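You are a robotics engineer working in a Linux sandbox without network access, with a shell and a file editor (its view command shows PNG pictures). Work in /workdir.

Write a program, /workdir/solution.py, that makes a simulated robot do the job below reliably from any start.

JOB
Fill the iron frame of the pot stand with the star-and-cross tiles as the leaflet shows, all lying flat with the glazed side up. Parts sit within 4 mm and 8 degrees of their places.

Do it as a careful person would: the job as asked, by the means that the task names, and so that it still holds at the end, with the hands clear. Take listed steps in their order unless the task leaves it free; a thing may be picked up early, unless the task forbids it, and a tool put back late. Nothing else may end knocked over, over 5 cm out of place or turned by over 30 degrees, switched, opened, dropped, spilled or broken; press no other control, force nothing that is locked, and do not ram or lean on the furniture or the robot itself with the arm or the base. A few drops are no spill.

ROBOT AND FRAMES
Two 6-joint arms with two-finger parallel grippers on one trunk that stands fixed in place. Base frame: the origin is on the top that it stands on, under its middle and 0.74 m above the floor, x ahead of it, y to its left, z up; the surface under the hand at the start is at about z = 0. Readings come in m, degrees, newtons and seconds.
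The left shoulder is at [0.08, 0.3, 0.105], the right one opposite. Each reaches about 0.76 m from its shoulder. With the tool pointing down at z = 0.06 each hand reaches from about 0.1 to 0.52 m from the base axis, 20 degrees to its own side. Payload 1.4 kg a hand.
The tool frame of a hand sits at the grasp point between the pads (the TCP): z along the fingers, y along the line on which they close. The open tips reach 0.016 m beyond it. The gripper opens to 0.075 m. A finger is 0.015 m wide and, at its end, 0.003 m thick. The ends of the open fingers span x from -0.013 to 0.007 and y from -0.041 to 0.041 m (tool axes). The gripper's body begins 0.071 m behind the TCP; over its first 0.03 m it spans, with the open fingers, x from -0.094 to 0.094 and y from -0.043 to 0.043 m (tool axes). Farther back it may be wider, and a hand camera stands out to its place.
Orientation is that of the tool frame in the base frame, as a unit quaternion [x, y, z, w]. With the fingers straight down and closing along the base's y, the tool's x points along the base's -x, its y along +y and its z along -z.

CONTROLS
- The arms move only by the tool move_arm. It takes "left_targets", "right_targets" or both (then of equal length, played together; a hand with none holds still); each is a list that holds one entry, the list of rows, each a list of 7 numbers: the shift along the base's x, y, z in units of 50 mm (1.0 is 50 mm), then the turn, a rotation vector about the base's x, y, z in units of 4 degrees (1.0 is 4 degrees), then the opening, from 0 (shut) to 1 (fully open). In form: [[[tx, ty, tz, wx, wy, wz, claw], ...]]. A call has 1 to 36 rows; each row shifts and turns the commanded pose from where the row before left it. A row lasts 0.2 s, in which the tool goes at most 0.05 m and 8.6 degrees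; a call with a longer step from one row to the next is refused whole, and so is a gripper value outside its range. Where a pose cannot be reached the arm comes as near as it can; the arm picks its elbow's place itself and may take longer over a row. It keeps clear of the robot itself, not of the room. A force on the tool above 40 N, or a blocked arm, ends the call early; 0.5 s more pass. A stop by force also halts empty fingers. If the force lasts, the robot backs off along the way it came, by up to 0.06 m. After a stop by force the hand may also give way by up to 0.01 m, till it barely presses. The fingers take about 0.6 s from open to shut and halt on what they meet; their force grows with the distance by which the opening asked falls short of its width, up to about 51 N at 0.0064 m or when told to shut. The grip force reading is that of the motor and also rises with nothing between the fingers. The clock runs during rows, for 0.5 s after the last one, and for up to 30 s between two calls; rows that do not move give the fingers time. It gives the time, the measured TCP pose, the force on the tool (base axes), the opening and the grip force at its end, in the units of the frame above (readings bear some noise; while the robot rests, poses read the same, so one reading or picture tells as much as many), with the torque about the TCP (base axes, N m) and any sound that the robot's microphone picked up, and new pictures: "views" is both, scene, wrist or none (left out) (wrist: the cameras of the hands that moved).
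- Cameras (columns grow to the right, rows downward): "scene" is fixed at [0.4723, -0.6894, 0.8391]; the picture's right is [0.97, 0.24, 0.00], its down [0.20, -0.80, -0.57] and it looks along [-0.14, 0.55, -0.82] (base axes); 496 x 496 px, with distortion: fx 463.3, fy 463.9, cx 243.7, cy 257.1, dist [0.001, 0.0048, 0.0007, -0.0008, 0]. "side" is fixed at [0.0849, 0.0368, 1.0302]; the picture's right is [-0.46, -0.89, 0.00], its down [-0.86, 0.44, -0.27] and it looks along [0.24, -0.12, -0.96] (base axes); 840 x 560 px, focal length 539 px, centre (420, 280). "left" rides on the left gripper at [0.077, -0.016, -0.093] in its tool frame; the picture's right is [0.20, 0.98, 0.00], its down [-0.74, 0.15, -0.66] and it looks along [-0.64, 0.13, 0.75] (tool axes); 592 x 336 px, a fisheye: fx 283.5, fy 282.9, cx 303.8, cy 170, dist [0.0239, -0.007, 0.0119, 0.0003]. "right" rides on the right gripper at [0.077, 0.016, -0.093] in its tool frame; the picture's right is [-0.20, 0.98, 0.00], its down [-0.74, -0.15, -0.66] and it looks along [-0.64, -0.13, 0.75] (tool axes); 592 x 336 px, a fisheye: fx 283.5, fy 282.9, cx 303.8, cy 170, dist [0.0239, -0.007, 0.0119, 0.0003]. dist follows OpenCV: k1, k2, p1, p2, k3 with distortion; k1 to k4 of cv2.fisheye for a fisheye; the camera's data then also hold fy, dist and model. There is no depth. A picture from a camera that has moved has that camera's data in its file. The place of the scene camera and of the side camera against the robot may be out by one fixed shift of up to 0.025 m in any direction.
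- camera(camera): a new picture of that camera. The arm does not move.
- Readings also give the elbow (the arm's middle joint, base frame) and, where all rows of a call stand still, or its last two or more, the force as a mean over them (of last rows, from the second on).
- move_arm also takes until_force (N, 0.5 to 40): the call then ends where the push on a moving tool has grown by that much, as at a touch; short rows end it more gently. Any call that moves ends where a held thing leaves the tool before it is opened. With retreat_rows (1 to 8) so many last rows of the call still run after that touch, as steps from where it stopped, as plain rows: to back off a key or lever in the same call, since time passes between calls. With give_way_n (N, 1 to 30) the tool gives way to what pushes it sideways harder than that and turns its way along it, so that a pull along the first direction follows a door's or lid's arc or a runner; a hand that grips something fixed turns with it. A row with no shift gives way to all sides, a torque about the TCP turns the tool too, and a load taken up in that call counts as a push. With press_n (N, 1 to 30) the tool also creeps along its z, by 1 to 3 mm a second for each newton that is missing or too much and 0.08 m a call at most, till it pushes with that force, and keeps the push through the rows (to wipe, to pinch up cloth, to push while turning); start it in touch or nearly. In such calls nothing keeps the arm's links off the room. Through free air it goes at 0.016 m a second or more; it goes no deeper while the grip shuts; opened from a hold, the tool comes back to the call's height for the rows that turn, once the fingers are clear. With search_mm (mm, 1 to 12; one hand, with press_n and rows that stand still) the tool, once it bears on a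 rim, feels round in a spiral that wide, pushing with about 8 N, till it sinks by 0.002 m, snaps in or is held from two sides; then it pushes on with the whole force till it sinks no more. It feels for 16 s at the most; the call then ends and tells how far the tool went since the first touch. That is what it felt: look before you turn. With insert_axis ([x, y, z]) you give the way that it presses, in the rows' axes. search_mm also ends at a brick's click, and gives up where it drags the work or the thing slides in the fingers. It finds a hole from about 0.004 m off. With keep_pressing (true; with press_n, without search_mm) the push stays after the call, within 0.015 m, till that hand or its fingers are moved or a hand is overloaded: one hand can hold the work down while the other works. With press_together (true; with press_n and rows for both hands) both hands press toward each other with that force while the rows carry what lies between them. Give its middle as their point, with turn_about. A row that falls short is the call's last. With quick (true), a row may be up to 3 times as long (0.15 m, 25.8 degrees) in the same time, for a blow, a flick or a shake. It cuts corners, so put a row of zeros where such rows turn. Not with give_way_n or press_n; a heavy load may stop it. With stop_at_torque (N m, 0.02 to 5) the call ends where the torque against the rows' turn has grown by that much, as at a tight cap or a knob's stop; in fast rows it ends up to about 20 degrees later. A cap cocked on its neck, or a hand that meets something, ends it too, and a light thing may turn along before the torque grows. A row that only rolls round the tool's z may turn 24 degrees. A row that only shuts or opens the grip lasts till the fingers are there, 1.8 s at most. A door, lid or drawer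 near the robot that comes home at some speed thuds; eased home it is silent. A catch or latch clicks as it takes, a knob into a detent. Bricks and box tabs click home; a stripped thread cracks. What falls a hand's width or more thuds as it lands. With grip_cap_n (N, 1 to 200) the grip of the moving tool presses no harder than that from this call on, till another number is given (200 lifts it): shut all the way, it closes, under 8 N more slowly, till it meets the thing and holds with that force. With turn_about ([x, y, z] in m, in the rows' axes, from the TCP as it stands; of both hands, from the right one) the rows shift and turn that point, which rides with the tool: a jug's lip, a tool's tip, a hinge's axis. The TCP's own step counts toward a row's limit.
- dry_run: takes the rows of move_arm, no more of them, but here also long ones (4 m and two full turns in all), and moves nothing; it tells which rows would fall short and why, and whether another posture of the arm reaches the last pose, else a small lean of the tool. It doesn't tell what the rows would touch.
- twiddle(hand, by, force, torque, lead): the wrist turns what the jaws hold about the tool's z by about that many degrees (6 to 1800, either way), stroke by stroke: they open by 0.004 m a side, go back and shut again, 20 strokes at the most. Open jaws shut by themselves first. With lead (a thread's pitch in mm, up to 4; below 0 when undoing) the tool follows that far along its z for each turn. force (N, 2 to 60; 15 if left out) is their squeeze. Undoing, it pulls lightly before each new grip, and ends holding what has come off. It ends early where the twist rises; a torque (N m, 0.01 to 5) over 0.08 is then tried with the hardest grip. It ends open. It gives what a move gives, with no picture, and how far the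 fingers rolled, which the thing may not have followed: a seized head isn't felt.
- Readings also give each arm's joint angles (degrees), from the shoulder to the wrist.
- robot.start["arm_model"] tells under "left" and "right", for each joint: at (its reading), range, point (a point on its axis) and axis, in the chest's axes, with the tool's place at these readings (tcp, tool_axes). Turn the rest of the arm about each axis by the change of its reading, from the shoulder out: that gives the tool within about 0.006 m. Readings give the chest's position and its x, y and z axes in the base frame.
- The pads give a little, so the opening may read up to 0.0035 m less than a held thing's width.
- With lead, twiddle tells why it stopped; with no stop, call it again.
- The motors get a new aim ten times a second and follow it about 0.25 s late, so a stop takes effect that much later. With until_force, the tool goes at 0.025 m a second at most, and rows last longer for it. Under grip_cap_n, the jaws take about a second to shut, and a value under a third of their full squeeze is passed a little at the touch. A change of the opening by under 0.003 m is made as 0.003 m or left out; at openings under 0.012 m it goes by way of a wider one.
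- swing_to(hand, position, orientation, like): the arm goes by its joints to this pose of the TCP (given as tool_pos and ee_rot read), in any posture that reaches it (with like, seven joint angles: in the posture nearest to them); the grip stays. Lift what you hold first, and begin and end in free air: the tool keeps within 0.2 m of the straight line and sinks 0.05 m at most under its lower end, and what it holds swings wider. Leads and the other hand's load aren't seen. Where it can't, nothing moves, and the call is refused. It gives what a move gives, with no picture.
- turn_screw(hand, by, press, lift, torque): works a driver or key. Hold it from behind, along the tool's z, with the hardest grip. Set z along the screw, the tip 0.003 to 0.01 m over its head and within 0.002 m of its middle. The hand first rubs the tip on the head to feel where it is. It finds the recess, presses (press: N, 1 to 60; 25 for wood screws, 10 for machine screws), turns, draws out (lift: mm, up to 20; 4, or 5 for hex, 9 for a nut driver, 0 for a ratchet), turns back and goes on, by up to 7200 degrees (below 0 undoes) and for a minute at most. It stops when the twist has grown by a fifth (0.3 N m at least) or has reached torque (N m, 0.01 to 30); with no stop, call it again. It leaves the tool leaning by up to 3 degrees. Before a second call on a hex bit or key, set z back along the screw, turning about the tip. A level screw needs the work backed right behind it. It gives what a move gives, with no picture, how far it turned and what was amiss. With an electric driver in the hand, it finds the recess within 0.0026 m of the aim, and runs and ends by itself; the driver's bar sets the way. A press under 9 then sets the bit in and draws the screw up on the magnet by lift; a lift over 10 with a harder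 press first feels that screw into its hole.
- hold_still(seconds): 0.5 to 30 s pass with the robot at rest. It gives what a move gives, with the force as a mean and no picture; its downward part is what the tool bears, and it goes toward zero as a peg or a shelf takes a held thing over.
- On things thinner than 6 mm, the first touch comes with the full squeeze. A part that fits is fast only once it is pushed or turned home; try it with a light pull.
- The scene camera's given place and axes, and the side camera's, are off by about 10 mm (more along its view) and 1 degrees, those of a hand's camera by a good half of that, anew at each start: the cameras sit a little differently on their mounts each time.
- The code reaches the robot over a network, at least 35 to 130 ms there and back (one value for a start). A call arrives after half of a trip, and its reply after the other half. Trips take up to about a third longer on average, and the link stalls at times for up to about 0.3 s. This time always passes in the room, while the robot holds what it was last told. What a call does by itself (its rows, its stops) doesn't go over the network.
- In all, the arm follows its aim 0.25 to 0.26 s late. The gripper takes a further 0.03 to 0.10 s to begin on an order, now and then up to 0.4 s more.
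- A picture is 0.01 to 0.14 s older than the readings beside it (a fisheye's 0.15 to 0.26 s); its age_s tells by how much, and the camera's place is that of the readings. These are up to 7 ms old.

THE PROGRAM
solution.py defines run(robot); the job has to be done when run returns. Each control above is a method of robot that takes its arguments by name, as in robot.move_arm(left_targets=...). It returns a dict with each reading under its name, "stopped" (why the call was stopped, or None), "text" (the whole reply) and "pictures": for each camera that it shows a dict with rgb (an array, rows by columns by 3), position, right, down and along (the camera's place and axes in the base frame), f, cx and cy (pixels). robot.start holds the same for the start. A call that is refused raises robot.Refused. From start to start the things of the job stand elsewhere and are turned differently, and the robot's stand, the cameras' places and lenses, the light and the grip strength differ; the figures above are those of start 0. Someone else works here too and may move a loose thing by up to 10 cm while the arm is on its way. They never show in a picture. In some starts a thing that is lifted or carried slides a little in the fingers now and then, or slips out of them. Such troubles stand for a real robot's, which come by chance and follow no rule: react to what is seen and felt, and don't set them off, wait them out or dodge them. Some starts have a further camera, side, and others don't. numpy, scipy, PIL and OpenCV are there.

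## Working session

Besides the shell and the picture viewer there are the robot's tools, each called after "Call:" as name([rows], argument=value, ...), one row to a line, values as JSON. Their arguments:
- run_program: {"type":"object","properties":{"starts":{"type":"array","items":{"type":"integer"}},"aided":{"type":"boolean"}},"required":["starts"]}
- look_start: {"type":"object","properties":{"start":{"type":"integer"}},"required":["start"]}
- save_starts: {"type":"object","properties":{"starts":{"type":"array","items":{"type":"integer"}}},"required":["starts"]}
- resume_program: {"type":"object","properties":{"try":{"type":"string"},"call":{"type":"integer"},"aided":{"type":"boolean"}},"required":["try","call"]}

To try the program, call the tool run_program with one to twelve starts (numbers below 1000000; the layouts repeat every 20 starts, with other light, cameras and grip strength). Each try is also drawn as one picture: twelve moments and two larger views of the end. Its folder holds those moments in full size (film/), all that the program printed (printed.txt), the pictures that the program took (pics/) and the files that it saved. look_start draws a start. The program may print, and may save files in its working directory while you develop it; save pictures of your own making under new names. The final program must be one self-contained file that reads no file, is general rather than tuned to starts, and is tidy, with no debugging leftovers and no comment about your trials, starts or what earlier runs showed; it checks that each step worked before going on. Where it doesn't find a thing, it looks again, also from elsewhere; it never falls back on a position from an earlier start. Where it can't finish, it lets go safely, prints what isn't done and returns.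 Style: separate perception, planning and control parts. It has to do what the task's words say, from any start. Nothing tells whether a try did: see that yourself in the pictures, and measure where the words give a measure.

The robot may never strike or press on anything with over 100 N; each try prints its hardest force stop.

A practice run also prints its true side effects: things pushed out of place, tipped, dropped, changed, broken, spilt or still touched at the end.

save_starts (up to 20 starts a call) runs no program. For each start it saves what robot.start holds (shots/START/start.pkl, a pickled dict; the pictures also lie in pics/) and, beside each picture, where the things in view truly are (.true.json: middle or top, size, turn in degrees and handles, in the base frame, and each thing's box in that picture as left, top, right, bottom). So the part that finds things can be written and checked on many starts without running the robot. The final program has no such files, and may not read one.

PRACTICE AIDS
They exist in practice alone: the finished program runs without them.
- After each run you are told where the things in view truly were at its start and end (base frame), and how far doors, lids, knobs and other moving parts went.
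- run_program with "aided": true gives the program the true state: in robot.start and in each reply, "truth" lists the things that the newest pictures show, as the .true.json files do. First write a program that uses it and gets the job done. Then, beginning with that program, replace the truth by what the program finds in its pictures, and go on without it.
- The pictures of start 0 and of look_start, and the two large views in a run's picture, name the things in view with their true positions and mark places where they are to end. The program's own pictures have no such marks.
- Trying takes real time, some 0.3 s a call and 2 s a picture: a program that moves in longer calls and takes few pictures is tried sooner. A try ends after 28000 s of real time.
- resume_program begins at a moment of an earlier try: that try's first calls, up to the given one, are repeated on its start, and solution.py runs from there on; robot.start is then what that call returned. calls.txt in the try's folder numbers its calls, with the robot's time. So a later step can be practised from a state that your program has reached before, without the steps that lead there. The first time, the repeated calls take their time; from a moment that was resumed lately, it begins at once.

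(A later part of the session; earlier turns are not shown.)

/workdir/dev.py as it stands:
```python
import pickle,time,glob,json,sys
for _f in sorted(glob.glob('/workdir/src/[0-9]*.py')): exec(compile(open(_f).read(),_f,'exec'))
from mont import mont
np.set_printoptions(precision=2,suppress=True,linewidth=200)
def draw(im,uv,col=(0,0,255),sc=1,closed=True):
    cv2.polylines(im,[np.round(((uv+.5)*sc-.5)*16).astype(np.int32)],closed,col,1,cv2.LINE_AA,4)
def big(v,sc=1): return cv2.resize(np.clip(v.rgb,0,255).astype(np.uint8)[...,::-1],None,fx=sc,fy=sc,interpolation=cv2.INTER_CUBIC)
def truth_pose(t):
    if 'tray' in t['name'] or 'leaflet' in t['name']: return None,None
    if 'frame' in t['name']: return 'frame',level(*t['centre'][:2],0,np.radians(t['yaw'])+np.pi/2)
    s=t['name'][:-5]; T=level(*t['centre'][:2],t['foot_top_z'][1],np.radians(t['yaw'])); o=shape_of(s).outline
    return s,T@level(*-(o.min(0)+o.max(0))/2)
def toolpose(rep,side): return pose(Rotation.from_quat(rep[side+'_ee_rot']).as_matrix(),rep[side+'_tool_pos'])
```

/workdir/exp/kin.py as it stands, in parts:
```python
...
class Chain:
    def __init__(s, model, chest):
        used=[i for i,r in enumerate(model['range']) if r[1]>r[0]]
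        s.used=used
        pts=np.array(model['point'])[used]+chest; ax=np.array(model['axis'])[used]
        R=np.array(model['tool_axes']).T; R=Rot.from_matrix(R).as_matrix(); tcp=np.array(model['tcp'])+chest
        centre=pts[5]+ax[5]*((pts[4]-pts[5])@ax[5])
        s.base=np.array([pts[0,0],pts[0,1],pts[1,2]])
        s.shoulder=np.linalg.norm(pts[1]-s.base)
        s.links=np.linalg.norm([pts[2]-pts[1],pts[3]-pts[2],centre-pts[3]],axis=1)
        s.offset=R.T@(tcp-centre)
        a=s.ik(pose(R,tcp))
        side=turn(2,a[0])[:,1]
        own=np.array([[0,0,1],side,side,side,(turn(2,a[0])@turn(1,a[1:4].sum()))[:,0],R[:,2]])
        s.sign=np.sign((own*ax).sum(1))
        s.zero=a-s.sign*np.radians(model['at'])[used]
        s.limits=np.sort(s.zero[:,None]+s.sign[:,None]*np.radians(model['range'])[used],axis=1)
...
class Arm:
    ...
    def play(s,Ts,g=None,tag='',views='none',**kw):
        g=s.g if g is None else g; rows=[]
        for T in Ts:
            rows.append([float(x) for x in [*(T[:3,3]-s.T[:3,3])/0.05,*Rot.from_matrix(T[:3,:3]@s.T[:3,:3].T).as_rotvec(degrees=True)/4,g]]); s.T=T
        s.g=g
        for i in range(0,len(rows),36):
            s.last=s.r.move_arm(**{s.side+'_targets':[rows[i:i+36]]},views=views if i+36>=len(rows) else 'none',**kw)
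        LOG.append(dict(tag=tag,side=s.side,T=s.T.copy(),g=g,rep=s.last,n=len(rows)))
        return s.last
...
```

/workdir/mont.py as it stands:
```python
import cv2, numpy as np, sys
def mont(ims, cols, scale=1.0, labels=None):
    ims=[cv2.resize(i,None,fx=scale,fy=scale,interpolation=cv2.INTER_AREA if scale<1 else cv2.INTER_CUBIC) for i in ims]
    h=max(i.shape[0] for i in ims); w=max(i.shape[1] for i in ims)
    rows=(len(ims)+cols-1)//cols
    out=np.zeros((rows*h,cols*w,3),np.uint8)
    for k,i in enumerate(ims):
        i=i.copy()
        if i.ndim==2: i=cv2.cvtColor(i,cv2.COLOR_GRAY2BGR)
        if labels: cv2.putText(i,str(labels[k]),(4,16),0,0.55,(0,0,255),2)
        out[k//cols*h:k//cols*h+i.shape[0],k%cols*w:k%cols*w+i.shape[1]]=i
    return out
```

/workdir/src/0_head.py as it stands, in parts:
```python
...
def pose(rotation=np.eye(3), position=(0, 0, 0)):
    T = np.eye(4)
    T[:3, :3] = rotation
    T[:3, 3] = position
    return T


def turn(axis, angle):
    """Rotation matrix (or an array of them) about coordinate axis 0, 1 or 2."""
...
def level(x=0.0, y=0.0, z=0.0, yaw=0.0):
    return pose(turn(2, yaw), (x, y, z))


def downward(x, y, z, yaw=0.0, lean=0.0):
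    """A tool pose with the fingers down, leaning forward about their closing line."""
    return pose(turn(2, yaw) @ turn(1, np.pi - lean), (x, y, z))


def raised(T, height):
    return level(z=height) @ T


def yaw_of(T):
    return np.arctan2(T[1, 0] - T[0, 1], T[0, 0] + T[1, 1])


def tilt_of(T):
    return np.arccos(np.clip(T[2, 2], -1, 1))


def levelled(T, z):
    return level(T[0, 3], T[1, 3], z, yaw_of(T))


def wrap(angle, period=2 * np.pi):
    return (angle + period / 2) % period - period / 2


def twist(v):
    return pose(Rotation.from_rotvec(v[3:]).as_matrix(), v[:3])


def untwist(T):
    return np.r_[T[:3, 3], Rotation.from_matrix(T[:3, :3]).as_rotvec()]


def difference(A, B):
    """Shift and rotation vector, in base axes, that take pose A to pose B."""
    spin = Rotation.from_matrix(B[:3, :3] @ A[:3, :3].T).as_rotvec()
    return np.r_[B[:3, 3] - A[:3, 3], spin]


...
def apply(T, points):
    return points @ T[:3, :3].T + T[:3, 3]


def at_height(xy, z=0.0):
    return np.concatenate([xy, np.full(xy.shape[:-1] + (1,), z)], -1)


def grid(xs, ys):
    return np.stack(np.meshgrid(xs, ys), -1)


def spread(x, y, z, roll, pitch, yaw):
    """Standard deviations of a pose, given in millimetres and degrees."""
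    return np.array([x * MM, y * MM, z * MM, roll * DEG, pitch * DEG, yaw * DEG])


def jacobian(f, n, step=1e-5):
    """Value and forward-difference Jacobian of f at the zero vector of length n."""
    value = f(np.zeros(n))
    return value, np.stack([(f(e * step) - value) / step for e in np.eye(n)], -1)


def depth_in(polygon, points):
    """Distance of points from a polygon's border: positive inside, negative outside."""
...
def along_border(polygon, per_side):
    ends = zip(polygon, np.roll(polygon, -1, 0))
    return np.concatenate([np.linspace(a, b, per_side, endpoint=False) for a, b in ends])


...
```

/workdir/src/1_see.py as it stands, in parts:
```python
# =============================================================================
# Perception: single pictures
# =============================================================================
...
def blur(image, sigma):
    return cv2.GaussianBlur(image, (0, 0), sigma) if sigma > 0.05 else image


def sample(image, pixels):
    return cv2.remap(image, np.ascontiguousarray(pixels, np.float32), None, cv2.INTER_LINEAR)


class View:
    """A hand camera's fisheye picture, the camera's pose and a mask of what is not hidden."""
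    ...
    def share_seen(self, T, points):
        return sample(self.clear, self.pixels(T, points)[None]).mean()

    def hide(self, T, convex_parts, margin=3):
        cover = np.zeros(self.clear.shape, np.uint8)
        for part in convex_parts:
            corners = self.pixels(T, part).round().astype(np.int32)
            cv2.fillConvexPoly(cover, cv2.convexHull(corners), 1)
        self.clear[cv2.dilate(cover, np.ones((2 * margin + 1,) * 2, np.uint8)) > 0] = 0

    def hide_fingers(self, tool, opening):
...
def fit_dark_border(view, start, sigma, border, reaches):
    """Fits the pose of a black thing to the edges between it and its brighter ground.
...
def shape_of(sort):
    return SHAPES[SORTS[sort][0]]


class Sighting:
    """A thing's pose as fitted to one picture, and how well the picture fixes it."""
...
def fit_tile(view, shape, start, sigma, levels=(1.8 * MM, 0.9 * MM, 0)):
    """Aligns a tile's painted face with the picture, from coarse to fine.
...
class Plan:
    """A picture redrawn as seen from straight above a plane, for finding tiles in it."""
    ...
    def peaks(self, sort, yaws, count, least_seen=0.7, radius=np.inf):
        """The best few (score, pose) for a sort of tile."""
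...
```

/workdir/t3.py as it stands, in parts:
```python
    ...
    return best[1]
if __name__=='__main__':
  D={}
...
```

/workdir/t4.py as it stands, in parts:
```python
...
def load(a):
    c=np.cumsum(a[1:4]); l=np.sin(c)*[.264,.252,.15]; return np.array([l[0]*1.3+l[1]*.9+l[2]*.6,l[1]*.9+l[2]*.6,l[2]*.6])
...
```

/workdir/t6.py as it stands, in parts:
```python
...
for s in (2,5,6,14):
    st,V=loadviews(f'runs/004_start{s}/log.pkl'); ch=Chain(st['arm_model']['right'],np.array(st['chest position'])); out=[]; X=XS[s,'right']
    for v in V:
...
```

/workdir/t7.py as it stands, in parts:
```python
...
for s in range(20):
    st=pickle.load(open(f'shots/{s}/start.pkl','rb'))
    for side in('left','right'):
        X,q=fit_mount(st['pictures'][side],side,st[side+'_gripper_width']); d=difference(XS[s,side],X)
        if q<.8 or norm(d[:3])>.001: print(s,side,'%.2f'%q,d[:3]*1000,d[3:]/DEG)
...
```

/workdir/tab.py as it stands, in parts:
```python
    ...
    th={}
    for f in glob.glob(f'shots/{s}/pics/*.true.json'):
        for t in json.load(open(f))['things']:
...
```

```bash
cd /workdir/src; cat > 2_scene.py <<'E'
def painted_like(sort, colours):
    """Whether fitted colours of ground, petal and eye are those of this sort of tile."""
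    nominal = np.array(SORTS[sort][1], float)
    a, b = nominal - nominal.mean(0), colours[:3] - colours[:3].mean(0)
    alike = (a * b).sum() / (norm(a) * norm(b) + 1e-6)
    hues = [c[:2].mean(0) - c[:2].mean() for c in (nominal, colours)]
    return alike > 0.75 and norm(b) > 0.15 * norm(a) and hues[0] @ hues[1] > 0.5 * norm(hues[0]) * norm(hues[1])


def overlap(sort_a, A, sort_b, B):
    """The share of tile a's face that lies over tile b's."""
    points = apply(inv(B) @ A, shape_of(sort_a).face)
    return (depth_in(shape_of(sort_b).outline, points[:, :2]) > 0).mean()


def track_tile(view, sort, expected, radius, sigma):
    """Finds a tile again near its expected pose."""
    shape = shape_of(sort)
    start = expected
    if radius:
        plan = Plan(view, expected @ level(*shape.middle), shape.radius + radius + 5 * MM, MM)
        start = plan.peaks(sort, np.radians([-12, -6, 0, 6, 12]), 1, 0.4, radius)[0][1]
    found = fit_tile(view, shape, start, sigma)
    return found if found and found.quality > 0.72 else None


def detect_tiles(view, height):
    """All tiles that show their glazed face clearly, as (sort, sighting)."""
    centre = view.camera[:3, 3] + 0.1 * view.camera[:3, 2]
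    plan = Plan(view, level(*centre[:2], height), 0.24, 1.5 * MM)
    found = []
    for sort in reversed(SORTS):
        shape = shape_of(sort)
        star = shape.name == 'star'
        yaws = np.arange(0, 360 / SYMMETRY[shape.name], 7.5 if star else 15) * DEG
        for score, T in plan.peaks(sort, yaws, 6):
            if score < (0.35 if star else 0.62) or any(overlap(sort, T, s, f.T) > 0.6 for s, f in found):
                continue
            sighting = fit_tile(view, shape, T, spread(10, 10, 15, 6, 6, 8))
            if (sighting and sighting.quality > 0.85 and sighting.seen > 0.75
                    and painted_like(sort, sighting.colours)):
                found.append((sort, sighting))
    return found


def frame_contrast(view, guesses, gap, count):
    """For guesses (x, y, yaw): how much of the frame's outer border shows, less how much fails to."""
    sides = turn(2, guesses[:, 2:] + np.arange(4) * np.pi / 2)
    outward, along = sides[:, :, None, :, 0], sides[:, :, None, :, 1]
    centre = at_height(guesses[:, None, None, :2])
    faces_away = ((view.camera[:3, 3] - centre) * outward).sum(-1, keepdims=True) < FRAME_OUTER
    steps = np.linspace(-1, 1, count)[:, None] * (FRAME_OUTER - 2 * gap)
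    border = centre + FRAME_OUTER * outward + steps * along + faces_away * (0, 0, FRAME_RIM)
    inner, outer = (view.pixels(np.eye(4), border + side * gap * outward).reshape(len(guesses), -1, 2)
                    for side in (-1, 1))
    shade = np.log(view.grey + 10)
    step = np.clip((sample(shade, outer) - sample(shade, inner) - 0.3) / 0.6, 0, 1)
    return ((step - 0.35) * sample(view.clear, inner) * sample(view.clear, outer)).mean(1)


def frame_border(view, T, reach):
    """The frame's outer silhouette and, for the fine fit, the inner edges of its near walls."""
    points, ahead = [], []
    for quarter in range(4):
        R = turn(2, quarter * np.pi / 2)
        eye = ((inv(T) @ view.camera)[:3, 3] @ R)[0]
        lines = [(FRAME_OUTER, 0 if eye > FRAME_OUTER else FRAME_RIM, -1, FRAME_OUTER - 3 * MM)]
        if eye > FRAME_INNER and reach < 3 and view.empty_frame:
            lines.append((FRAME_INNER, FRAME_RIM, 1, FRAME_INNER - 15 * MM))
        for x, z, sense, half in lines:
            line = np.linspace((x, -half, z), (x, half, z), 40)
            points.append(line @ R.T)
            ahead.append((line + (0, sense * MM, 0)) @ R.T)
    return np.concatenate(points), np.concatenate(ahead)


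def track_frame(view, expected, radius):
    """Finds the frame within a radius of its expected pose; in any turn if the radius is wide."""
    guess = np.r_[expected[:2, 3], yaw_of(expected)]
    stages = [(radius, 8 * MM, 45, 7.5, 6 * MM)] if radius > 30 * MM else []
    stages += [(min(radius, 24 * MM), 3 * MM, 6, 2, 3 * MM), (3 * MM, MM, 2, 1, 1.5 * MM)]
    for extent, step, degrees, degree_step, gap in stages:
        shifts = np.arange(-round(extent / step), round(extent / step) + 1) * step
        yaws = np.arange(-degrees, degrees + 0.1, degree_step) * DEG
        best = []
        for yaw in yaws:
            offsets = at_height(grid(shifts, shifts).reshape(-1, 2), yaw)
            scores = frame_contrast(view, guess + offsets, gap, 14) - 0.3 * norm(offsets[:, :2], axis=1)
            best.append((scores.max(), tuple(guess + offsets[scores.argmax()])))
        guess = np.array(max(best)[1])
    T, information, matched, in_sight = fit_dark_border(
        view, level(*guess[:2], 0, guess[2]), spread(8, 8, 8, 3, 3, 4),
        lambda T, reach: frame_border(view, T, reach), (8, 6, 4, 2, 2))
    if matched < 30 or matched < 0.6 * in_sight:
        return None
    return Sighting(T, information, matched / in_sight, in_sight / 160)


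# =============================================================================
# Perception: where everything is
# =============================================================================

FIT_FLOOR = spread(0.15, 0.15, 0.3, 0.3, 0.3, 0.2)      # error that no picture removes


class Tile:
    """A tile lying about (T in the base frame) or laid (T in the iron frame's own)."""

    def __init__(self, sort, T, on_tray):
        self.sort, self.shape, self.T = sort, shape_of(sort), T
        self.on_tray = on_tray
        self.place = None
        self.flat = True
        self.failures = 0


class Scene:
    """The poses of the frame and the tiles, as last seen from a hand."""

    def __init__(self):
        self.frame = None
        self.tiles = []

    def pose_of(self, tile):
        return tile.T if tile.place is None else self.frame @ tile.T

    def laid(self):
        return [tile for tile in self.tiles if tile.place is not None]

    def loose(self, sort=None):
        return [tile for tile in self.tiles if tile.place is None and sort in (None, tile.sort)]

    def track_held(self, hand, view):
        """Measures how the held tile sits between the fingers, and hides it in the view."""
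        tile, grip = hand.held, hand.grip
        sigma = spread(3, 0.4, 2, 0.8, 5, 0.8)
        if grip.crosswise:
            sigma = sigma[[1, 0, 2, 4, 3, 5]]
        for radius in (0, 20 * MM):
            found = track_tile(view, tile.sort, hand.tool @ grip.squared(hand.load), radius, sigma)
            if found:
                hand.load = inv(hand.tool) @ found.T
                break
        view.hide(hand.tool @ hand.load, tile.shape.solid)
        return found

    def observe(self, hand, focus=None):
        """Takes a picture and updates what it shows. Returns the things that were recognised."""
        view = hand.view()
        view.empty_frame = False
        seen = {}
        if hand.held:
            held = self.track_held(hand, view)
        eye = view.camera[:3, 3]
        frame = self.frame
        if frame is not None and norm(frame[:3, 3] - eye) < 0.33:
            for radius in (6 * MM, 24 * MM):
                found = track_frame(view, frame, radius)
                if found:
                    seen['frame'], frame = found, found.T
                    break

        def distance(tile):
            return -1 if tile is focus else norm(self.pose_of(tile)[:3, 3] - hand.tool[:3, 3])

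        for group, count in ((self.laid() if seen else [], 9), (self.loose(), 3)):
            for tile in [t for t in sorted(group, key=distance) if distance(t) < 0.16][:count]:
                T = tile.T if tile.place is None else frame @ tile.T
                if view.share_seen(T, tile.shape.face) < 0.3:
                    continue
                radii = (22 * MM,) if tile.place is None else (0, 10 * MM) if tile is focus else (0,)
                for radius in radii:
                    found = track_tile(view, tile.sort, T, radius, spread(4, 4, 6, 4, 4, 5))
                    if found:
                        seen[tile] = found
                        break
        self.fuse(hand, view, seen)
        if hand.held and held:
            seen[hand.held] = held
        return seen

    def belief(self, thing, frame):
        """Where a thing is taken to be before a picture, and how surely."""
        if thing == 'frame':
            return frame, np.zeros(6)
        if not thing.flat:
            return self.pose_of(thing), spread(10, 10, 10, 20, 20, 10)
        if thing.place is not None:
            return frame @ levelled(thing.T, LAID_TOP), spread(0.6, 0.6, 0.1, 0.1, 0.1, 0.8)
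        if thing.on_tray:
            return levelled(thing.T, TRAY_FLOOR + THICKNESS), spread(15, 15, 0.1, 0.1, 0.1, 10)
        return levelled(thing.T, thing.T[2, 3]), spread(15, 15, 3, 0.1, 0.1, 10)

    def fuse(self, hand, view, seen):
        """Finds the hand's true height and tilt from things that lie flat, then updates them."""
        if not seen:
            return
        old_tool, things = hand.tool, list(seen)
        start = levelled(seen['frame'].T, 0) if 'frame' in seen else self.frame
        noise = [inv(seen[t].information + np.eye(6)) + np.diag(FIT_FLOOR ** 2) for t in things]
        doubt = [np.diag(self.belief(t, np.eye(4))[1] ** 2) for t in things]
        stiffness = [inv(a + b) for a, b in zip(noise, doubt)]

        def state(x):
            frame = start @ level(x[3], x[4], 0, x[5]) if start is not None else None
            return hand.true_pose(hand.read, hand.error + x[:3]) @ inv(old_tool), frame

        def misses(x):
            shift, frame = state(x)
            return np.array([untwist(inv(self.belief(t, frame)[0]) @ shift @ seen[t].T) for t in things])

        prior = np.diag(np.r_[np.zeros(3), spread(8, 8, 1, 1, 1, 4)[[0, 1, 5]] ** -2])
        prior[:3, :3] = inv(hand.doubt)
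        x = np.zeros(6)
        for sweep in range(6):
            miss, J = jacobian(lambda d: misses(x + d), 6)
            surprise = np.array([m @ S @ m for m, S in zip(miss, stiffness)])
            weight = 1 / (1 + (surprise / (30 * 4 ** max(0, 3 - sweep))) ** 2)
            H = prior + sum(w * j.T @ S @ j for w, j, S in zip(weight, J, stiffness))
            pull = prior @ x + sum(w * j.T @ S @ m for w, j, S, m in zip(weight, J, stiffness, miss))
            x -= np.linalg.solve(H, pull)
        shift, frame = state(x)
        for thing, miss, N, D in zip(things, misses(x), noise, doubt):
            if thing == 'frame':
                continue
            upright = np.diag(spread(1, 1, 1, 1.5, 1.5, 1)[2:5] ** 2) + (N + D)[2:5, 2:5]
            expected = self.belief(thing, frame)[0]
            if thing.flat and miss[2:5] @ inv(upright) @ miss[2:5] < 14:
                T = expected @ twist(D @ inv(N + D) @ miss)
            else:
                T = expected @ twist(miss)
                thing.flat = thing.on_tray = False
            thing.T = T if thing.place is None else inv(frame) @ T
        self.frame = frame
        hand.error, hand.doubt = hand.error + x[:3], inv(H)[:3, :3]
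        view.camera = shift @ view.camera

    def discover(self, hand, on_trays):
        """Takes a picture and searches all of it for the frame and for tiles not known yet."""
        view = hand.view()
        view.empty_frame = False
        for _ in range(2 if hand.doubt[1, 1] > (1.5 * DEG) ** 2 else 1):
            seen = {}
            centre = view.camera[:3, 3] + 0.15 * view.camera[:3, 2]
            found = track_frame(view, level(*centre[:2]), 0.16)
            if found and found.seen > 0.5 and found.quality > 0.75:
                facing = 0 if self.frame is None else yaw_of(self.frame)
                quarters = round((facing - yaw_of(found.T)) / (np.pi / 2))
                seen['frame'] = track_frame(view, found.T @ level(yaw=quarters * np.pi / 2), 6 * MM) or found
                self.frame = levelled(seen['frame'].T, 0)
            for sort, sighting in detect_tiles(view, TRAY_FLOOR + THICKNESS):
                tile = self.identify(sort, sighting.T, on_trays, seen)
                if tile:
                    seen[tile] = sighting
            self.fuse(hand, view, seen)
        return seen

    def identify(self, sort, T, on_trays, taken):
        """The known tile that a detection is, or a new one."""
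        if abs(T[2, 3] - LAID_TOP) > 35 * MM or tilt_of(T) > 45 * DEG:
            return None
        middle = shape_of(sort).middle
        known = [t for t in self.tiles if t.sort == sort]
        apart = [norm((apply(self.pose_of(t), middle) - apply(T, middle))[:2]) for t in known]
        if known and min(apart) < 35 * MM:
            tile = known[np.argmin(apart)]
            if tile.place is not None or tile in taken:
                return None
            tile.T = levelled(T, tile.T[2, 3])
            return tile
        if any(overlap(sort, T, t.sort, self.pose_of(t)) > 0.5 and SORTS[t.sort][1] == SORTS[sort][1]
               for t in self.tiles):
            return None
        tile = Tile(sort, levelled(T, LAID_TOP), on_trays)
        self.tiles.append(tile)
        return tile

    def free_spots(self, view, radius):
        """Places in the view where the ground is plain and bare within a radius."""
        centre = view.camera[:3, 3] + 0.12 * view.camera[:3, 2]
        steps = np.arange(-100, 101) * 2 * MM
        points = at_height(grid(steps, steps) + centre[:2], TRAY_FLOOR / 2)
        pixels = view.pixels(np.eye(4), points)
        shade = np.log(blur(sample(view.rgb, pixels), 1.0) + 20)
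        slope = np.hypot(*np.gradient(shade, axis=(0, 1))).max(-1)
        bare = (slope < 0.03) & (sample(view.clear, pixels) > 0.99)
        bare &= np.abs(apply(inv(self.frame), points)[..., :2]).max(-1) > FRAME_OUTER + 15 * MM
        for tile in self.loose():
            bare &= norm(points[..., :2] - apply(tile.T, tile.shape.middle)[:2], axis=-1) > tile.shape.radius
        room = cv2.distanceTransform(np.pad(bare, 1).astype(np.uint8), cv2.DIST_L2, 5)[1:-1, 1:-1] * 2 * MM
        points, room = points[::5, ::5], room[::5, ::5]
        return points[room > radius][:, :2], room[room > radius] - radius


E
cat > 3_plan.py <<'E'
# =============================================================================
# Planning
# =============================================================================

TIP = 16 * MM               # the fingertips lie this far beyond the TCP
BITE = 6.5 * MM             # how far the fingertips reach down a tile's side
LIFT = 30 * MM              # how high a tile is carried above its resting height
BODY = np.array([[x, y, -0.071] for x in (-0.094, 0.094) for y in (-0.043, 0.043)])


class Chain:
    """Closed-form kinematics of an arm: a turntable, three parallel joints, yaw and roll."""

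    def __init__(self, model, chest):
        used = [i for i, (low, high) in enumerate(model['range']) if high > low]
        points, axes = np.array(model['point'])[used] + chest, np.array(model['axis'])[used]
        R = Rotation.from_matrix(np.array(model['tool_axes']).T).as_matrix()
        tcp = np.array(model['tcp']) + chest
        wrist = points[5] + axes[5] * ((points[4] - points[5]) @ axes[5])
        self.base = np.r_[points[0, :2], points[1, 2]]
        self.shoulder = norm(points[1] - self.base)
        self.links = norm([points[2] - points[1], points[3] - points[2], wrist - points[3]], axis=1)
        self.offset = R.T @ (tcp - wrist)
        q = self.joints(pose(R, tcp))
        across = turn(2, q[0])[:, 1]
        own = [(0, 0, 1), across, across, across, (turn(2, q[0]) @ turn(1, q[1:4].sum()))[:, 0], R[:, 2]]
        sense = np.sign((own * axes).sum(1))[:, None]
        travel = np.radians(model['range'])[used] - np.radians(model['at'])[used, None]
        self.low, self.high = np.sort(q[:, None] + sense * travel).T
        self.low[2] = max(self.low[2], 12 * DEG)

    def tool(self, q):
        pitch = np.cumsum(q[1:4])
        r, z = self.shoulder + np.sin(pitch) @ self.links, np.cos(pitch) @ self.links
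        R = turn(2, q[0]) @ turn(1, pitch[2]) @ turn(0, q[4]) @ turn(2, q[5])
        return pose(R, self.base + (r * np.cos(q[0]), r * np.sin(q[0]), z) + R @ self.offset)

    def joints(self, T):
        """Joint angles for a tool pose or an array of them; out of reach, the elbow is straight."""
        R = T[..., :3, :3]
        x, y, z = np.moveaxis(T[..., :3, 3] - R @ self.offset - self.base, -1, 0)
        heading = np.arctan2(y, x)
        M = turn(2, -heading) @ R
        pitch = np.arctan2(M[..., 0, 2], M[..., 2, 2]) % (2 * np.pi)
        yaw, roll = -np.arcsin(np.clip(M[..., 1, 2], -1, 1)), np.arctan2(M[..., 1, 0], M[..., 1, 1])
        upper, fore, wrist = self.links
        r, z = np.hypot(x, y) - self.shoulder - wrist * np.sin(pitch), z - wrist * np.cos(pitch)
        elbow = np.arccos(np.clip((r * r + z * z - upper ** 2 - fore ** 2) / (2 * upper * fore), -1, 1))
        lift = np.arctan2(r, z) - np.arctan2(fore * np.sin(elbow), upper + fore * np.cos(elbow))
        return np.stack([heading, lift, elbow, pitch - lift - elbow, yaw, roll], -1)

    def margin(self, q):
        return np.minimum(q - self.low, self.high - q).min(-1)

    def path(self, start, end, step, turn_step):
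        """Joint angles on an even way between two sets, with the TCP's height changing linearly."""
        A, B = self.tool(start), self.tool(end)
        length = max(norm(B[:3, 3] - A[:3, 3]), 0.45 * abs(end[0] - start[0]))
        count = int(np.ceil(max(length / step, np.abs(end - start).max() / turn_step, 1)))
        way = []
        for share in np.arange(1, count + 1) / count:
            T = self.tool(start + share * (end - start))
            T[2, 3] = A[2, 3] + share * (B[2, 3] - A[2, 3])
            way.append(self.joints(T))
        return np.array(way)


class Grip:
    """A way to hold a tile: the tool's pose in the tile's frame, and the width held."""

    def __init__(self, x, y, quarters, lean, width, cost):
        self.tool = downward(x, y, -BITE, quarters * np.pi / 2, lean) @ level(z=-TIP)
        self.crosswise = quarters % 2 == 1
        self.width = width
        self.cost = cost + 2 * abs(lean)

    def squared(self, load):
        """A tile's pose in the tool frame, with its held sides lying flat on the fingers."""
        nominal = inv(self.tool)
        slide = untwist(load @ self.tool)
        pivot = twist(slide * (1, 0, 1, 0, 1, 0))
        return pivot @ nominal

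    def fingertips(self, gap):
        """Points round both fingertips in the tile's frame, standing this far off the tile."""
        ys = [side * (self.width / 2 + off) for side in (1, -1) for off in (0, gap + 4 * MM)]
        return apply(self.tool, at_height(grid(np.array([-11, -2, 7]) * MM, ys).reshape(-1, 2), TIP))


def grips_of(name):
    """Grips across a tile's parallel sides, clear of its inner corners.

    With the tile's bulk on the camera's side of the fingers it stays in sight.
    """
    root, rim = PITCH / 2 * (1 - 0.5 ** 0.5) - JOINT, PITCH / 2 * 0.5 ** 0.5 - JOINT
    narrow, off = root - JOINT, (root + JOINT) / 2
    grips = []
    for lean in np.radians([0, 8, 16, 24, -8, -16]):
        near = root + 9.2 * MM + BITE * np.tan(max(lean, 0))
        far = root + 8.8 * MM + BITE * np.tan(41 * DEG - lean)
        options = {
            'corner': [(near, off, 0, narrow, 0), (off, near, 1, narrow, 0),
                       (far, off, 2, narrow, 1.6), (off, far, 3, narrow, 1.6)],
            'edge': [(0, near, 1, 2 * root, 0), (near, off, 0, narrow, 0.3),
                     (-near, off, 2, narrow, 0.3), (0, far, 3, 2 * root, 1)],
            'cross': [(near, 0, 0, 2 * root, 0)],
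            'star': [(near + 0.3 * MM, 0, 0, 2 * rim, 0)],
        }[name]
        grips += [Grip(x, y, quarters, lean, width, cost) for x, y, quarters, width, cost in options]
    return grips


GRIPS = {name: grips_of(name) for name in SYMMETRY}


def equivalents(shape):
    count = SYMMETRY[shape.name]
    return np.array([level(yaw=2 * np.pi * k / count) for k in range(count)])


def reach_costs(hand, scene, shape, poses):
    """The cost of holding a tile at each pose, indexed by pose, equivalent turn and grip."""
    grips = GRIPS[shape.name]
    tools = poses[:, None, None] @ equivalents(shape)[:, None] @ np.array([g.tool for g in grips])
    margin = np.min([hand.chain.margin(hand.chain.joints(hand.read_pose(raised(tools, height))))
                     for height in (0, LIFT + 5 * MM)], 0)
    cost = np.where(margin > 3.5 * DEG, 6 * np.maximum(0, 14 * DEG - margin), np.inf)
    # The leaflet stands right behind the work and leans away from it.
    corners = apply(scene.frame, at_height(grid(*[(-FRAME_OUTER, FRAME_OUTER)] * 2)))
    foot = np.maximum(corners[..., 0].max() + 10 * MM, poses[:, 0, 3] + 45 * MM)[:, None, None]
    body = tools[..., :3, :3] @ BODY.T + tools[..., :3, 3:]
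    overhang = (body[..., 0, :] - 0.6 * body[..., 2, :]).max(-1) - foot
    return cost + 100 * np.maximum(0, overhang + 10 * MM)


def finger_room(scene, tile, T, grip):
    """How far the fingertips stay from other tiles and the frame's walls at this grip."""
    tips = apply(T, grip.fingertips(3 * MM))
    room = [np.inf]
    for other in scene.tiles:
        B = scene.pose_of(other)
        if other is not tile and norm(B[:2, 3] - T[:2, 3]) < 0.11:
            local = apply(inv(B), tips)
            room.append(np.maximum(-depth_in(other.shape.outline, local[:, :2]), local[:, 2]).min())
    out = np.abs(apply(inv(scene.frame), tips)[:, :2]).max(1)
    room.append(np.max([out - FRAME_OUTER, FRAME_INNER - out, tips[:, 2] - FRAME_RIM], 0).min())
    return min(room)


def pick_costs(hand, scene, tile):
    """The cost of picking a tile up, indexed by equivalent turn and grip."""
    T = scene.pose_of(tile)
    costs = reach_costs(hand, scene, tile.shape, T[None])[0] + [g.cost for g in GRIPS[tile.shape.name]]
    for k, g in np.argwhere(np.isfinite(costs)):
        room = finger_room(scene, tile, T @ equivalents(tile.shape)[k], GRIPS[tile.shape.name][g])
        costs[k, g] += 1000 * max(0, 3 * MM - room)
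    return costs


class Move:
    """One hand takes a tile with a grip, either to a place in the frame or to a resting spot."""

    def __init__(self, cost, hand, tile, grip, pick_turn, place=None, spot=None):
        self.cost, self.hand, self.tile, self.grip = cost, hand, tile, grip
        self.pick_turn, self.place, self.spot = pick_turn, place, spot


def direct_move(hand, scene, tile, place):
    """The best way to carry a tile straight to a place; its cost is infinite if there is none."""
    pick = pick_costs(hand, scene, tile)
    lay = reach_costs(hand, scene, tile.shape, (scene.frame @ place)[None])[0]
    total = pick.min(0) + lay.min(0)
    g = total.argmin()
    return Move(total[g], hand, tile, GRIPS[tile.shape.name][g],
                equivalents(tile.shape)[pick[:, g].argmin()], place=place)


def best_assignment(hands, scene, tiles, open_places):
    """Pairs tiles with places so that few need setting down on the way; returns the first move."""
    detour = 6.0
    moves = [[min((direct_move(hand, scene, tile, place) for hand in hands), key=lambda m: m.cost)
              for place in open_places] for tile in tiles]
    count = min(len(tiles), len(open_places))
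    pairings = [[moves[t][p] for t, p in zip(chosen, order)]
                for chosen in itertools.combinations(range(len(tiles)), count)
                for order in itertools.permutations(range(len(open_places)), count)]
    pairing = min(pairings, key=lambda ms: sum(min(m.cost, detour) for m in ms))
    move = min(pairing, key=lambda m: min(m.cost, detour) + 3 * m.tile.failures)
    return move, move.cost < detour


def relay_move(hand, hands, scene, tile, place, spots, spare_room):
    """The best way to set a tile down at one of the spots, so that it can be laid from there."""
    shape, grips = tile.shape, GRIPS[tile.shape.name]
    yaws = np.arange(0, 360 / SYMMETRY[shape.name], 15) * DEG
    poses = np.array([level(x, y, LAID_TOP, yaw) @ level(*-shape.middle) for x, y in spots for yaw in yaws])
    pick = pick_costs(hand, scene, tile)
    first = pick.min(0) + reach_costs(hand, scene, shape, poses).min(1)
    second = np.min([(reach_costs(other, scene, shape, poses).min(1) + [g.cost for g in grips]
                      + reach_costs(other, scene, shape, (scene.frame @ place)[None])[0].min(0)).min(1)
                     for other in hands], 0)
    tight = 50 * np.repeat(np.maximum(0, 15 * MM - spare_room), len(yaws))
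    total = first + (2 * second + tight)[:, None]
    s, g = np.unravel_index(total.argmin(), total.shape)
    return Move(total[s, g], hand, tile, grips[g], equivalents(shape)[pick[:, g].argmin()], spot=poses[s])


def easiest_turn(hand, scene, T):
    """Of the turns that map the held tile onto itself, the one easiest to reach at pose T."""
    shape = hand.held.shape
    costs = reach_costs(hand, scene, shape, T[None])[0, :, GRIPS[shape.name].index(hand.grip)]
    return equivalents(shape)[costs.argmin()]


def home_direction(shape, place):
    """The way in the frame along which a tile is pushed home: outward, making room for the next."""
    return np.zeros(3) if shape.name == 'cross' else np.r_[np.sign(place[:2, 3].round(4)), 0]


def entry_pose(scene, shape, place):
    """The pose near a place at which a tile drops in with the most room, and that room."""
    wish = place[:3, 3] - (3.5 * MM if shape.name in ('corner', 'edge') else 0) * home_direction(shape, place)
    cell = 0.25 * MM
    steps = np.arange(-220, 221) * cell
    taken = (np.abs(grid(steps, steps) + wish[:2]).max(-1) > FRAME_INNER).astype(np.uint8)
    for tile in scene.laid():
        corners = (apply(tile.T, at_height(tile.shape.outline))[:, :2] - wish[:2] - steps[0]) / cell
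        cv2.fillPoly(taken, [np.round(corners * 16).astype(np.int32)], 1, shift=4)
    room = (cv2.distanceTransform(1 - taken, cv2.DIST_L2, cv2.DIST_MASK_PRECISE)
            - cv2.distanceTransform(taken, cv2.DIST_L2, cv2.DIST_MASK_PRECISE)) * cell
    shifts = grid(*[np.arange(-12, 13) * cell] * 2).reshape(-1, 2)
    options = []
    for yaw in np.arange(-2, 2.1, 0.5) * DEG:
        border = along_border(shape.outline, 3) @ turn(2, yaw_of(place) + yaw)[:2, :2].T
        gaps = np.minimum(sample(room, (border + shifts[:, None] - steps[0]) / cell), 4 * MM)
        soft_least = -0.3 * MM * np.log(np.exp(-gaps / (0.3 * MM)).mean(1))
        score = soft_least - 0.15 * norm(shifts, axis=1) - 6 * MM * abs(yaw)
        k = score.argmax()
        options.append((score[k], gaps[k].min(), yaw, k))
    _, least, yaw, k = max(options)
    return level(*(wish[:2] + shifts[k]), LAID_TOP, yaw_of(place) + yaw), least


def misplacement(tile):
    """How a laid tile lies against its place: shift of its middle and turn, in the frame's axes."""
    shift = apply(tile.T, tile.shape.middle) - apply(tile.place, tile.shape.middle)
    return shift, wrap(yaw_of(tile.T) - yaw_of(tile.place), 2 * np.pi / SYMMETRY[tile.shape.name])


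E
cat > 4_hand.py <<'E'
# =============================================================================
# Control: one arm
# =============================================================================

ROW_SHIFT, ROW_TURN = 50 * MM, 4 * DEG      # units of move_arm's rows
FULL_OPENING = 75 * MM
JOINT_JITTER = np.radians([0.2, 0.15, 0.15, 0.08, 0.08, 0.08])
JOINT_SETS = [list(s) for n in range(7) for s in itertools.combinations(range(6), n)]


class Interrupted(Exception):
    """A move ended early: the hand met something, or lost what it held."""


class Hand:
    """An arm with its gripper and camera. Poses given to it are true poses, as seen."""

    def __init__(self, robot, side):
        self.robot, self.side = robot, side
        self.chain = Chain(robot.start['arm_model'][side], np.array(robot.start['chest position']))
        self.mount = MOUNTS[side]
        # How far the true tool is off its reading: height, and tilt about the arm's two level axes.
        self.error = np.zeros(3)
        self.doubt = np.diag(spread(0, 0, 5, 3, 3, 0)[2:5] ** 2)
        # How far each joint stays behind its command, going down and going up.
        self.lag = np.outer((-1, 1), np.radians([0.35, 0.8, 0.8, 0.5, 0.45, 0.55]))
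        self.held = self.grip = self.load = None
        self.take(robot.start)
        self.command, self.claw = self.read, self.opening
        self.last_viewed = self.read

    def take(self, reply):
        self.reply = reply
        self.read = pose(Rotation.from_quat(reply[self.side + '_ee_rot']).as_matrix(),
                         reply[self.side + '_tool_pos'])
        self.q = self.chain.joints(self.read)
        self.opening = reply[self.side + '_gripper_width']

    def true_pose(self, T, error):
        heading = turn(2, self.chain.joints(T)[..., 0])
        tilt = heading @ Rotation.from_rotvec([error[1], error[2], 0]).as_matrix() @ np.swapaxes(heading, -1, -2)
        T = raised(T, error[0])
        T[..., :3, :3] = tilt @ T[..., :3, :3]
        return T

    def read_pose(self, T):
        """The reading that the tool has at true pose T."""
        return self.true_pose(T, -self.error)

    @property
    def tool(self):
        return self.true_pose(self.read, self.error)

    def play(self, way, claw=None, views='none'):
        """Sends joint angles as rows of tool poses."""
        self.claw = self.claw if claw is None else min(claw, FULL_OPENING)
        rows, at = [], self.command
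        for q in way:
            goal = self.chain.tool(np.clip(q, self.chain.low + 0.5 * DEG, self.chain.high - 0.5 * DEG))
            d = difference(at, goal)
            parts = int(max(norm(d[:3]) / (48 * MM), norm(d[3:]) / (8.3 * DEG))) + 1
            rows += [[*(d[:3] / ROW_SHIFT / parts), *(d[3:] / ROW_TURN / parts), self.claw / FULL_OPENING]] * parts
            at = goal
        rows = np.array(rows, float).tolist()
        for first in range(0, len(rows), 36):
            self.take(self.robot.move_arm(**{self.side + '_targets': [rows[first:first + 36]]},
                                          views=views if first + 36 >= len(rows) else 'none'))
            if self.reply['stopped']:
                self.command = self.read
                raise Interrupted(self.reply['stopped'])
        self.command = at

    def wait(self, rows, claw=None, views='none'):
        self.play([self.chain.joints(self.command)] * rows, claw, views)

    def travel(self, *poses, claw=None, step=22 * MM):
        """Goes through poses in free air, commanding ahead of each joint by its lag."""
        way, at = [], self.q
        lead = self.chain.joints(self.command) - at
        for T in poses:
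            goal = np.clip(self.chain.joints(self.read_pose(T)), self.chain.low, self.chain.high)
            for q in self.chain.path(at, goal, step, 6.5 * DEG):
                lead = np.clip(lead + 4 * (q - at), *self.lag)
                way.append(q + lead)
                at = q
        before = self.q
        self.play(way + way[-1:], claw)
        for sense in (0, 1):
            pulled = (lead == self.lag[sense]) & (np.abs(self.q - before) > DEG)
            found = np.clip(way[-1] - self.q - self.lag[sense], -0.6 * DEG, 0.6 * DEG)
            self.lag[sense] += 0.3 * pulled * found

    def miss(self, T):
        """How far the work's point (the held tile's foot, or the fingertips) is from tool pose T."""
        work = level(z=TIP)
        if self.held:
            work = self.load @ level(*self.held.shape.middle[:2], -THICKNESS)
        return difference(self.tool @ work, T @ work), work

    def nudge(self, T, tolerance):
        """One correction toward T, by those joints whose move gains more than their jitter loses."""
        miss, work = self.miss(T)
        here = self.chain.tool(self.q) @ work
        _, J = jacobian(lambda d: difference(here, self.chain.tool(self.q + d) @ work), 6)
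        J, miss = J / tolerance[:, None], miss / tolerance
        options = []
        for joints in JOINT_SETS:
            d = np.zeros(6)
            d[joints] = np.linalg.lstsq(J[:, joints], miss, rcond=None)[0]
            options.append((norm(miss - J @ d) ** 2 + ((J * JOINT_JITTER)[:, joints] ** 2).sum(), tuple(d)))
        d = np.array(min(options)[1])
        lead = self.chain.joints(self.command) - self.q
        spare = 0.12 * DEG
        lead = np.where(d > 0, np.clip(lead, self.lag[1] - spare, self.lag[1] + DEG), lead)
        lead = np.where(d < 0, np.clip(lead, self.lag[0] - DEG, self.lag[0] + spare), lead)
        self.play([self.q + d + lead] * 2)

    def settle(self, T, tolerance, tries=6):
        """Corrects until the readings are within tolerance of T. Returns whether they got there."""
        for _ in range(tries):
            if np.all(np.abs(self.miss(T)[0]) < tolerance):
                return True
            self.nudge(T, tolerance)
        return bool(np.all(np.abs(self.miss(T)[0]) < tolerance))

    def relax(self):
        """Takes the strain off the joints by commanding where they are."""
        self.play([self.q + self.lag.mean(0)])

    def view(self):
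        """A fresh picture from this hand's camera."""
        self.wait(1, views='wrist')
        d = difference(self.last_viewed, self.read)
        way = min(1.0, 0.15 + norm(d[:3]) / 0.15 + norm(d[3:]) / 1.5)
        self.doubt = self.doubt + np.diag((way * spread(0, 0, 2.5, 0.8, 0.8, 0)[2:5]) ** 2)
        self.last_viewed = self.read
        view = View(self.reply['pictures'][self.side], self.tool @ self.mount)
        view.hide_fingers(self.tool, self.opening)
        return view


E
cd ..; cat > t8.py <<'E'
from dev import *
class R: pass
def world(s):
    th={}
    for f in glob.glob(f'shots/{s}/pics/*.true.json'):
        for t in json.load(open(f))['things']: th[(t['name'],tuple(t['centre']))]=t
    sc=Scene()
    for t in th.values():
        k,T=truth_pose(t)
        if k=='frame': sc.frame=T
        elif k: sc.tiles.append(Tile(k,T,True))
    r=R(); r.start=pickle.load(open(f'shots/{s}/start.pkl','rb'))
    return sc,r,[t for t in th.values() if 'leaflet' in t['name']]
if __name__=='__main__':
  for s in range(20):
    sc,r,lf=world(s); H=[Hand(r,'right'),Hand(r,'left')]; out=[]; t0=time.time()
    for h in H: h.error[2]=float(sys.argv[1])*DEG
    for sort,pl in LEAFLET.items():
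        pl=list(pl)
        while pl and sc.loose(sort):
            m,ok=best_assignment(H,sc,sc.loose(sort),pl); pl=[p for p in pl if p is not m.place]
            G=GRIPS[m.tile.shape.name]; n=len(G)//6; i=G.index(m.grip)
            if ok: out.append('%s%d/%d:%.1f'%(sort[0],i%n,[0,8,16,24,-8,-16][i//n],m.cost))
            else:
                best=min((relay_move(h,H,sc,m.tile,m.place,sp,np.full(len(sp),.02)) for h in H for sp in [np.array([[.25,0],[.3,0.02],[.3,-.42]])]),key=lambda m:m.cost)
                out.append('%s(%s%.1f)'%(sort[0],best.hand.side[0].upper(),best.cost))
            sc.tiles.remove(m.tile)
    fx=apply(sc.frame,at_height(grid(*[(-FRAME_OUTER,FRAME_OUTER)]*2)))[...,0].max()
    print(s,' '.join(out),'| gap',[round((t['centre'][0]-t['size'][1]/2-fx)*1000) for t in lf][:1],[t['yaw'] for t in lf][:1])
E
python t8.py 0
```

```text
0 y0/0:0.0 y0/0:0.0 y1/0:0.0 y(R4.6) t0/0:0.0 t0/0:0.0 t1/8:0.6 t2/8:0.6 b0/-16:0.9 b0/24:1.3 c0/0:0.0 c(L0.0) t0/24:1.3 | gap [] []
1 y0/0:0.0 y0/0:0.0 y0/8:0.3 y1/16:0.6 t0/0:0.0 t0/0:0.0 t0/0:0.0 t2/-8:0.6 b0/0:0.1 b0/-8:0.5 c0/0:0.0 c(L0.0) t0/16:0.6 | gap [] []
2 y0/0:0.0 y1/0:0.0 y0/8:0.3 y1/16:0.6 t0/0:0.0 t0/0:0.0 t0/0:0.0 t1/8:0.6 b0/0:0.1 b0/-8:0.3 c0/0:0.0 c(L0.0) t0/8:0.5 | gap [] []
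3 y0/0:0.0 y0/8:0.3 y1/-8:0.4 y1/16:0.6 t0/0:0.0 t0/0:0.0 t1/8:0.6 t0/-8:0.6 b0/24:0.8 b0/24:0.8 c0/0:0.0 c(L0.0) t0/16:0.6 | gap [] []
4 y0/0:0.0 y1/0:0.0 y1/-8:0.4 y0/8:0.6 t0/0:0.0 t0/0:0.0 t0/0:0.2 t2/0:0.6 b0/24:0.8 b0/24:0.8 c0/0:0.0 c(L0.0) t0/-8:1.1 | gap [] []
5 y0/0:0.0 y1/0:0.0 y0/8:0.3 y1/16:0.6 t0/0:0.0 t0/0:0.0 t0/0:0.0 t2/-8:0.6 b0/0:0.0 b0/-8:0.3 c0/0:0.0 c(L0.0) t0/8:0.3 | gap [] []
6 y0/0:0.0 y1/0:0.0 y0/8:0.3 y1/16:0.6 t0/0:0.0 t0/0:0.0 t0/0:0.0 t1/8:0.6 b0/0:0.0 b0/-8:0.3 c0/0:0.0 c(L0.0) t0/8:0.4 | gap [] []
7 y0/0:0.0 y1/8:0.3 y0/0:0.5 y1/16:0.6 t0/0:0.0 t0/0:0.0 t1/0:0.3 t1/8:0.6 b0/-8:0.5 b0/24:0.8 c0/0:0.0 c(L0.0) t0/16:0.6 | gap [] []
8 y1/0:0.1 y0/0:0.1 y0/8:0.3 y1/16:0.6 t0/0:0.0 t0/0:0.0 t0/8:0.3 t1/0:0.5 b0/0:0.2 b0/16:0.6 c0/0:0.0 c0/-16:1.5 t0/8:0.5 | gap [] []
9 y0/0:0.0 y1/0:0.0 y0/8:0.3 y1/16:0.6 t0/0:0.0 t0/0:0.0 t0/8:0.3 t2/0:0.3 b0/0:0.2 b0/16:0.6 c0/0:0.0 c0/-16:1.6 t0/8:0.4 | gap [] []
10 y0/0:0.0 y1/0:0.0 y1/-8:0.4 y0/8:0.7 t0/0:0.0 t0/0:0.0 t0/0:0.0 t2/0:0.6 b0/-16:0.7 b0/24:0.8 c0/0:0.0 c0/-16:1.6 t0/24:0.8 | gap [] []
11 y0/0:0.0 y0/0:0.0 y1/0:0.2 y1/8:0.3 t0/0:0.0 t0/0:0.0 t1/0:0.3 t2/0:0.3 b0/0:0.3 b0/16:0.6 c0/0:0.0 c0/-16:1.3 t0/8:0.6 | gap [] []
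12 y0/0:0.0 y0/8:0.3 y1/16:0.6 y1/-8:0.7 t0/0:0.0 t0/0:0.0 t2/-8:0.6 t2/8:0.8 b0/-8:0.5 b0/24:0.8 c0/0:0.0 c(L0.0) t0/16:0.6 | gap [] []
13 y1/0:0.0 y0/0:0.2 y0/16:0.6 y1/-8:1.1 t0/0:0.0 t0/0:0.0 t2/0:0.5 t2/8:0.6 b0/24:0.8 b0/-16:0.9 c0/0:0.0 c(L0.0) t0/24:1.3 | gap [] []
14 y0/0:0.0 y1/0:0.0 y0/0:0.0 y1/8:0.3 t0/0:0.0 t0/0:0.0 t0/0:0.0 t1/0:0.3 b0/0:0.2 b0/0:0.4 c0/0:0.0 c(L0.0) t0/8:0.3 | gap [] []
15 y0/0:0.0 y0/0:0.0 y1/8:0.3 y1/-8:0.9 t0/0:0.0 t0/0:0.0 t2/0:0.3 t2/8:0.6 b0/16:0.6 b(L0.0) c0/0:0.0 c0/24:0.8 t0/24:1.8 | gap [] []
16 y0/0:0.0 y0/0:0.0 y1/0:0.0 y2/8:2.4 t0/0:0.0 t0/0:0.0 t1/8:0.6 t2/8:0.6 b0/0:0.4 b(L0.0) c0/0:0.5 c0/24:0.8 t0/24:0.8 | gap [] []
17 y0/0:0.0 y0/0:0.0 y1/0:0.0 y1/8:0.4 t0/0:0.0 t0/0:0.0 t0/0:0.0 t1/0:0.3 b0/0:0.0 b0/0:0.0 c0/0:0.0 c0/24:0.8 t0/8:0.3 | gap [] []
18 y0/0:0.0 y1/0:0.0 y0/0:0.3 y1/-8:0.3 t0/0:0.0 t0/0:0.0 t2/0:0.3 t0/-8:0.5 b0/-8:0.3 b0/24:0.8 c0/0:0.0 c0/24:0.8 t0/24:0.8 | gap [] []
19 y0/0:0.0 y0/0:0.0 y1/8:0.3 y0/-8:1.1 t0/0:0.0 t0/0:0.0 t1/0:0.4 t1/0:0.6 b0/-8:0.4 b0/24:1.2 c0/0:0.1 c0/-8:0.7 t0/24:0.8 | gap [] []
```

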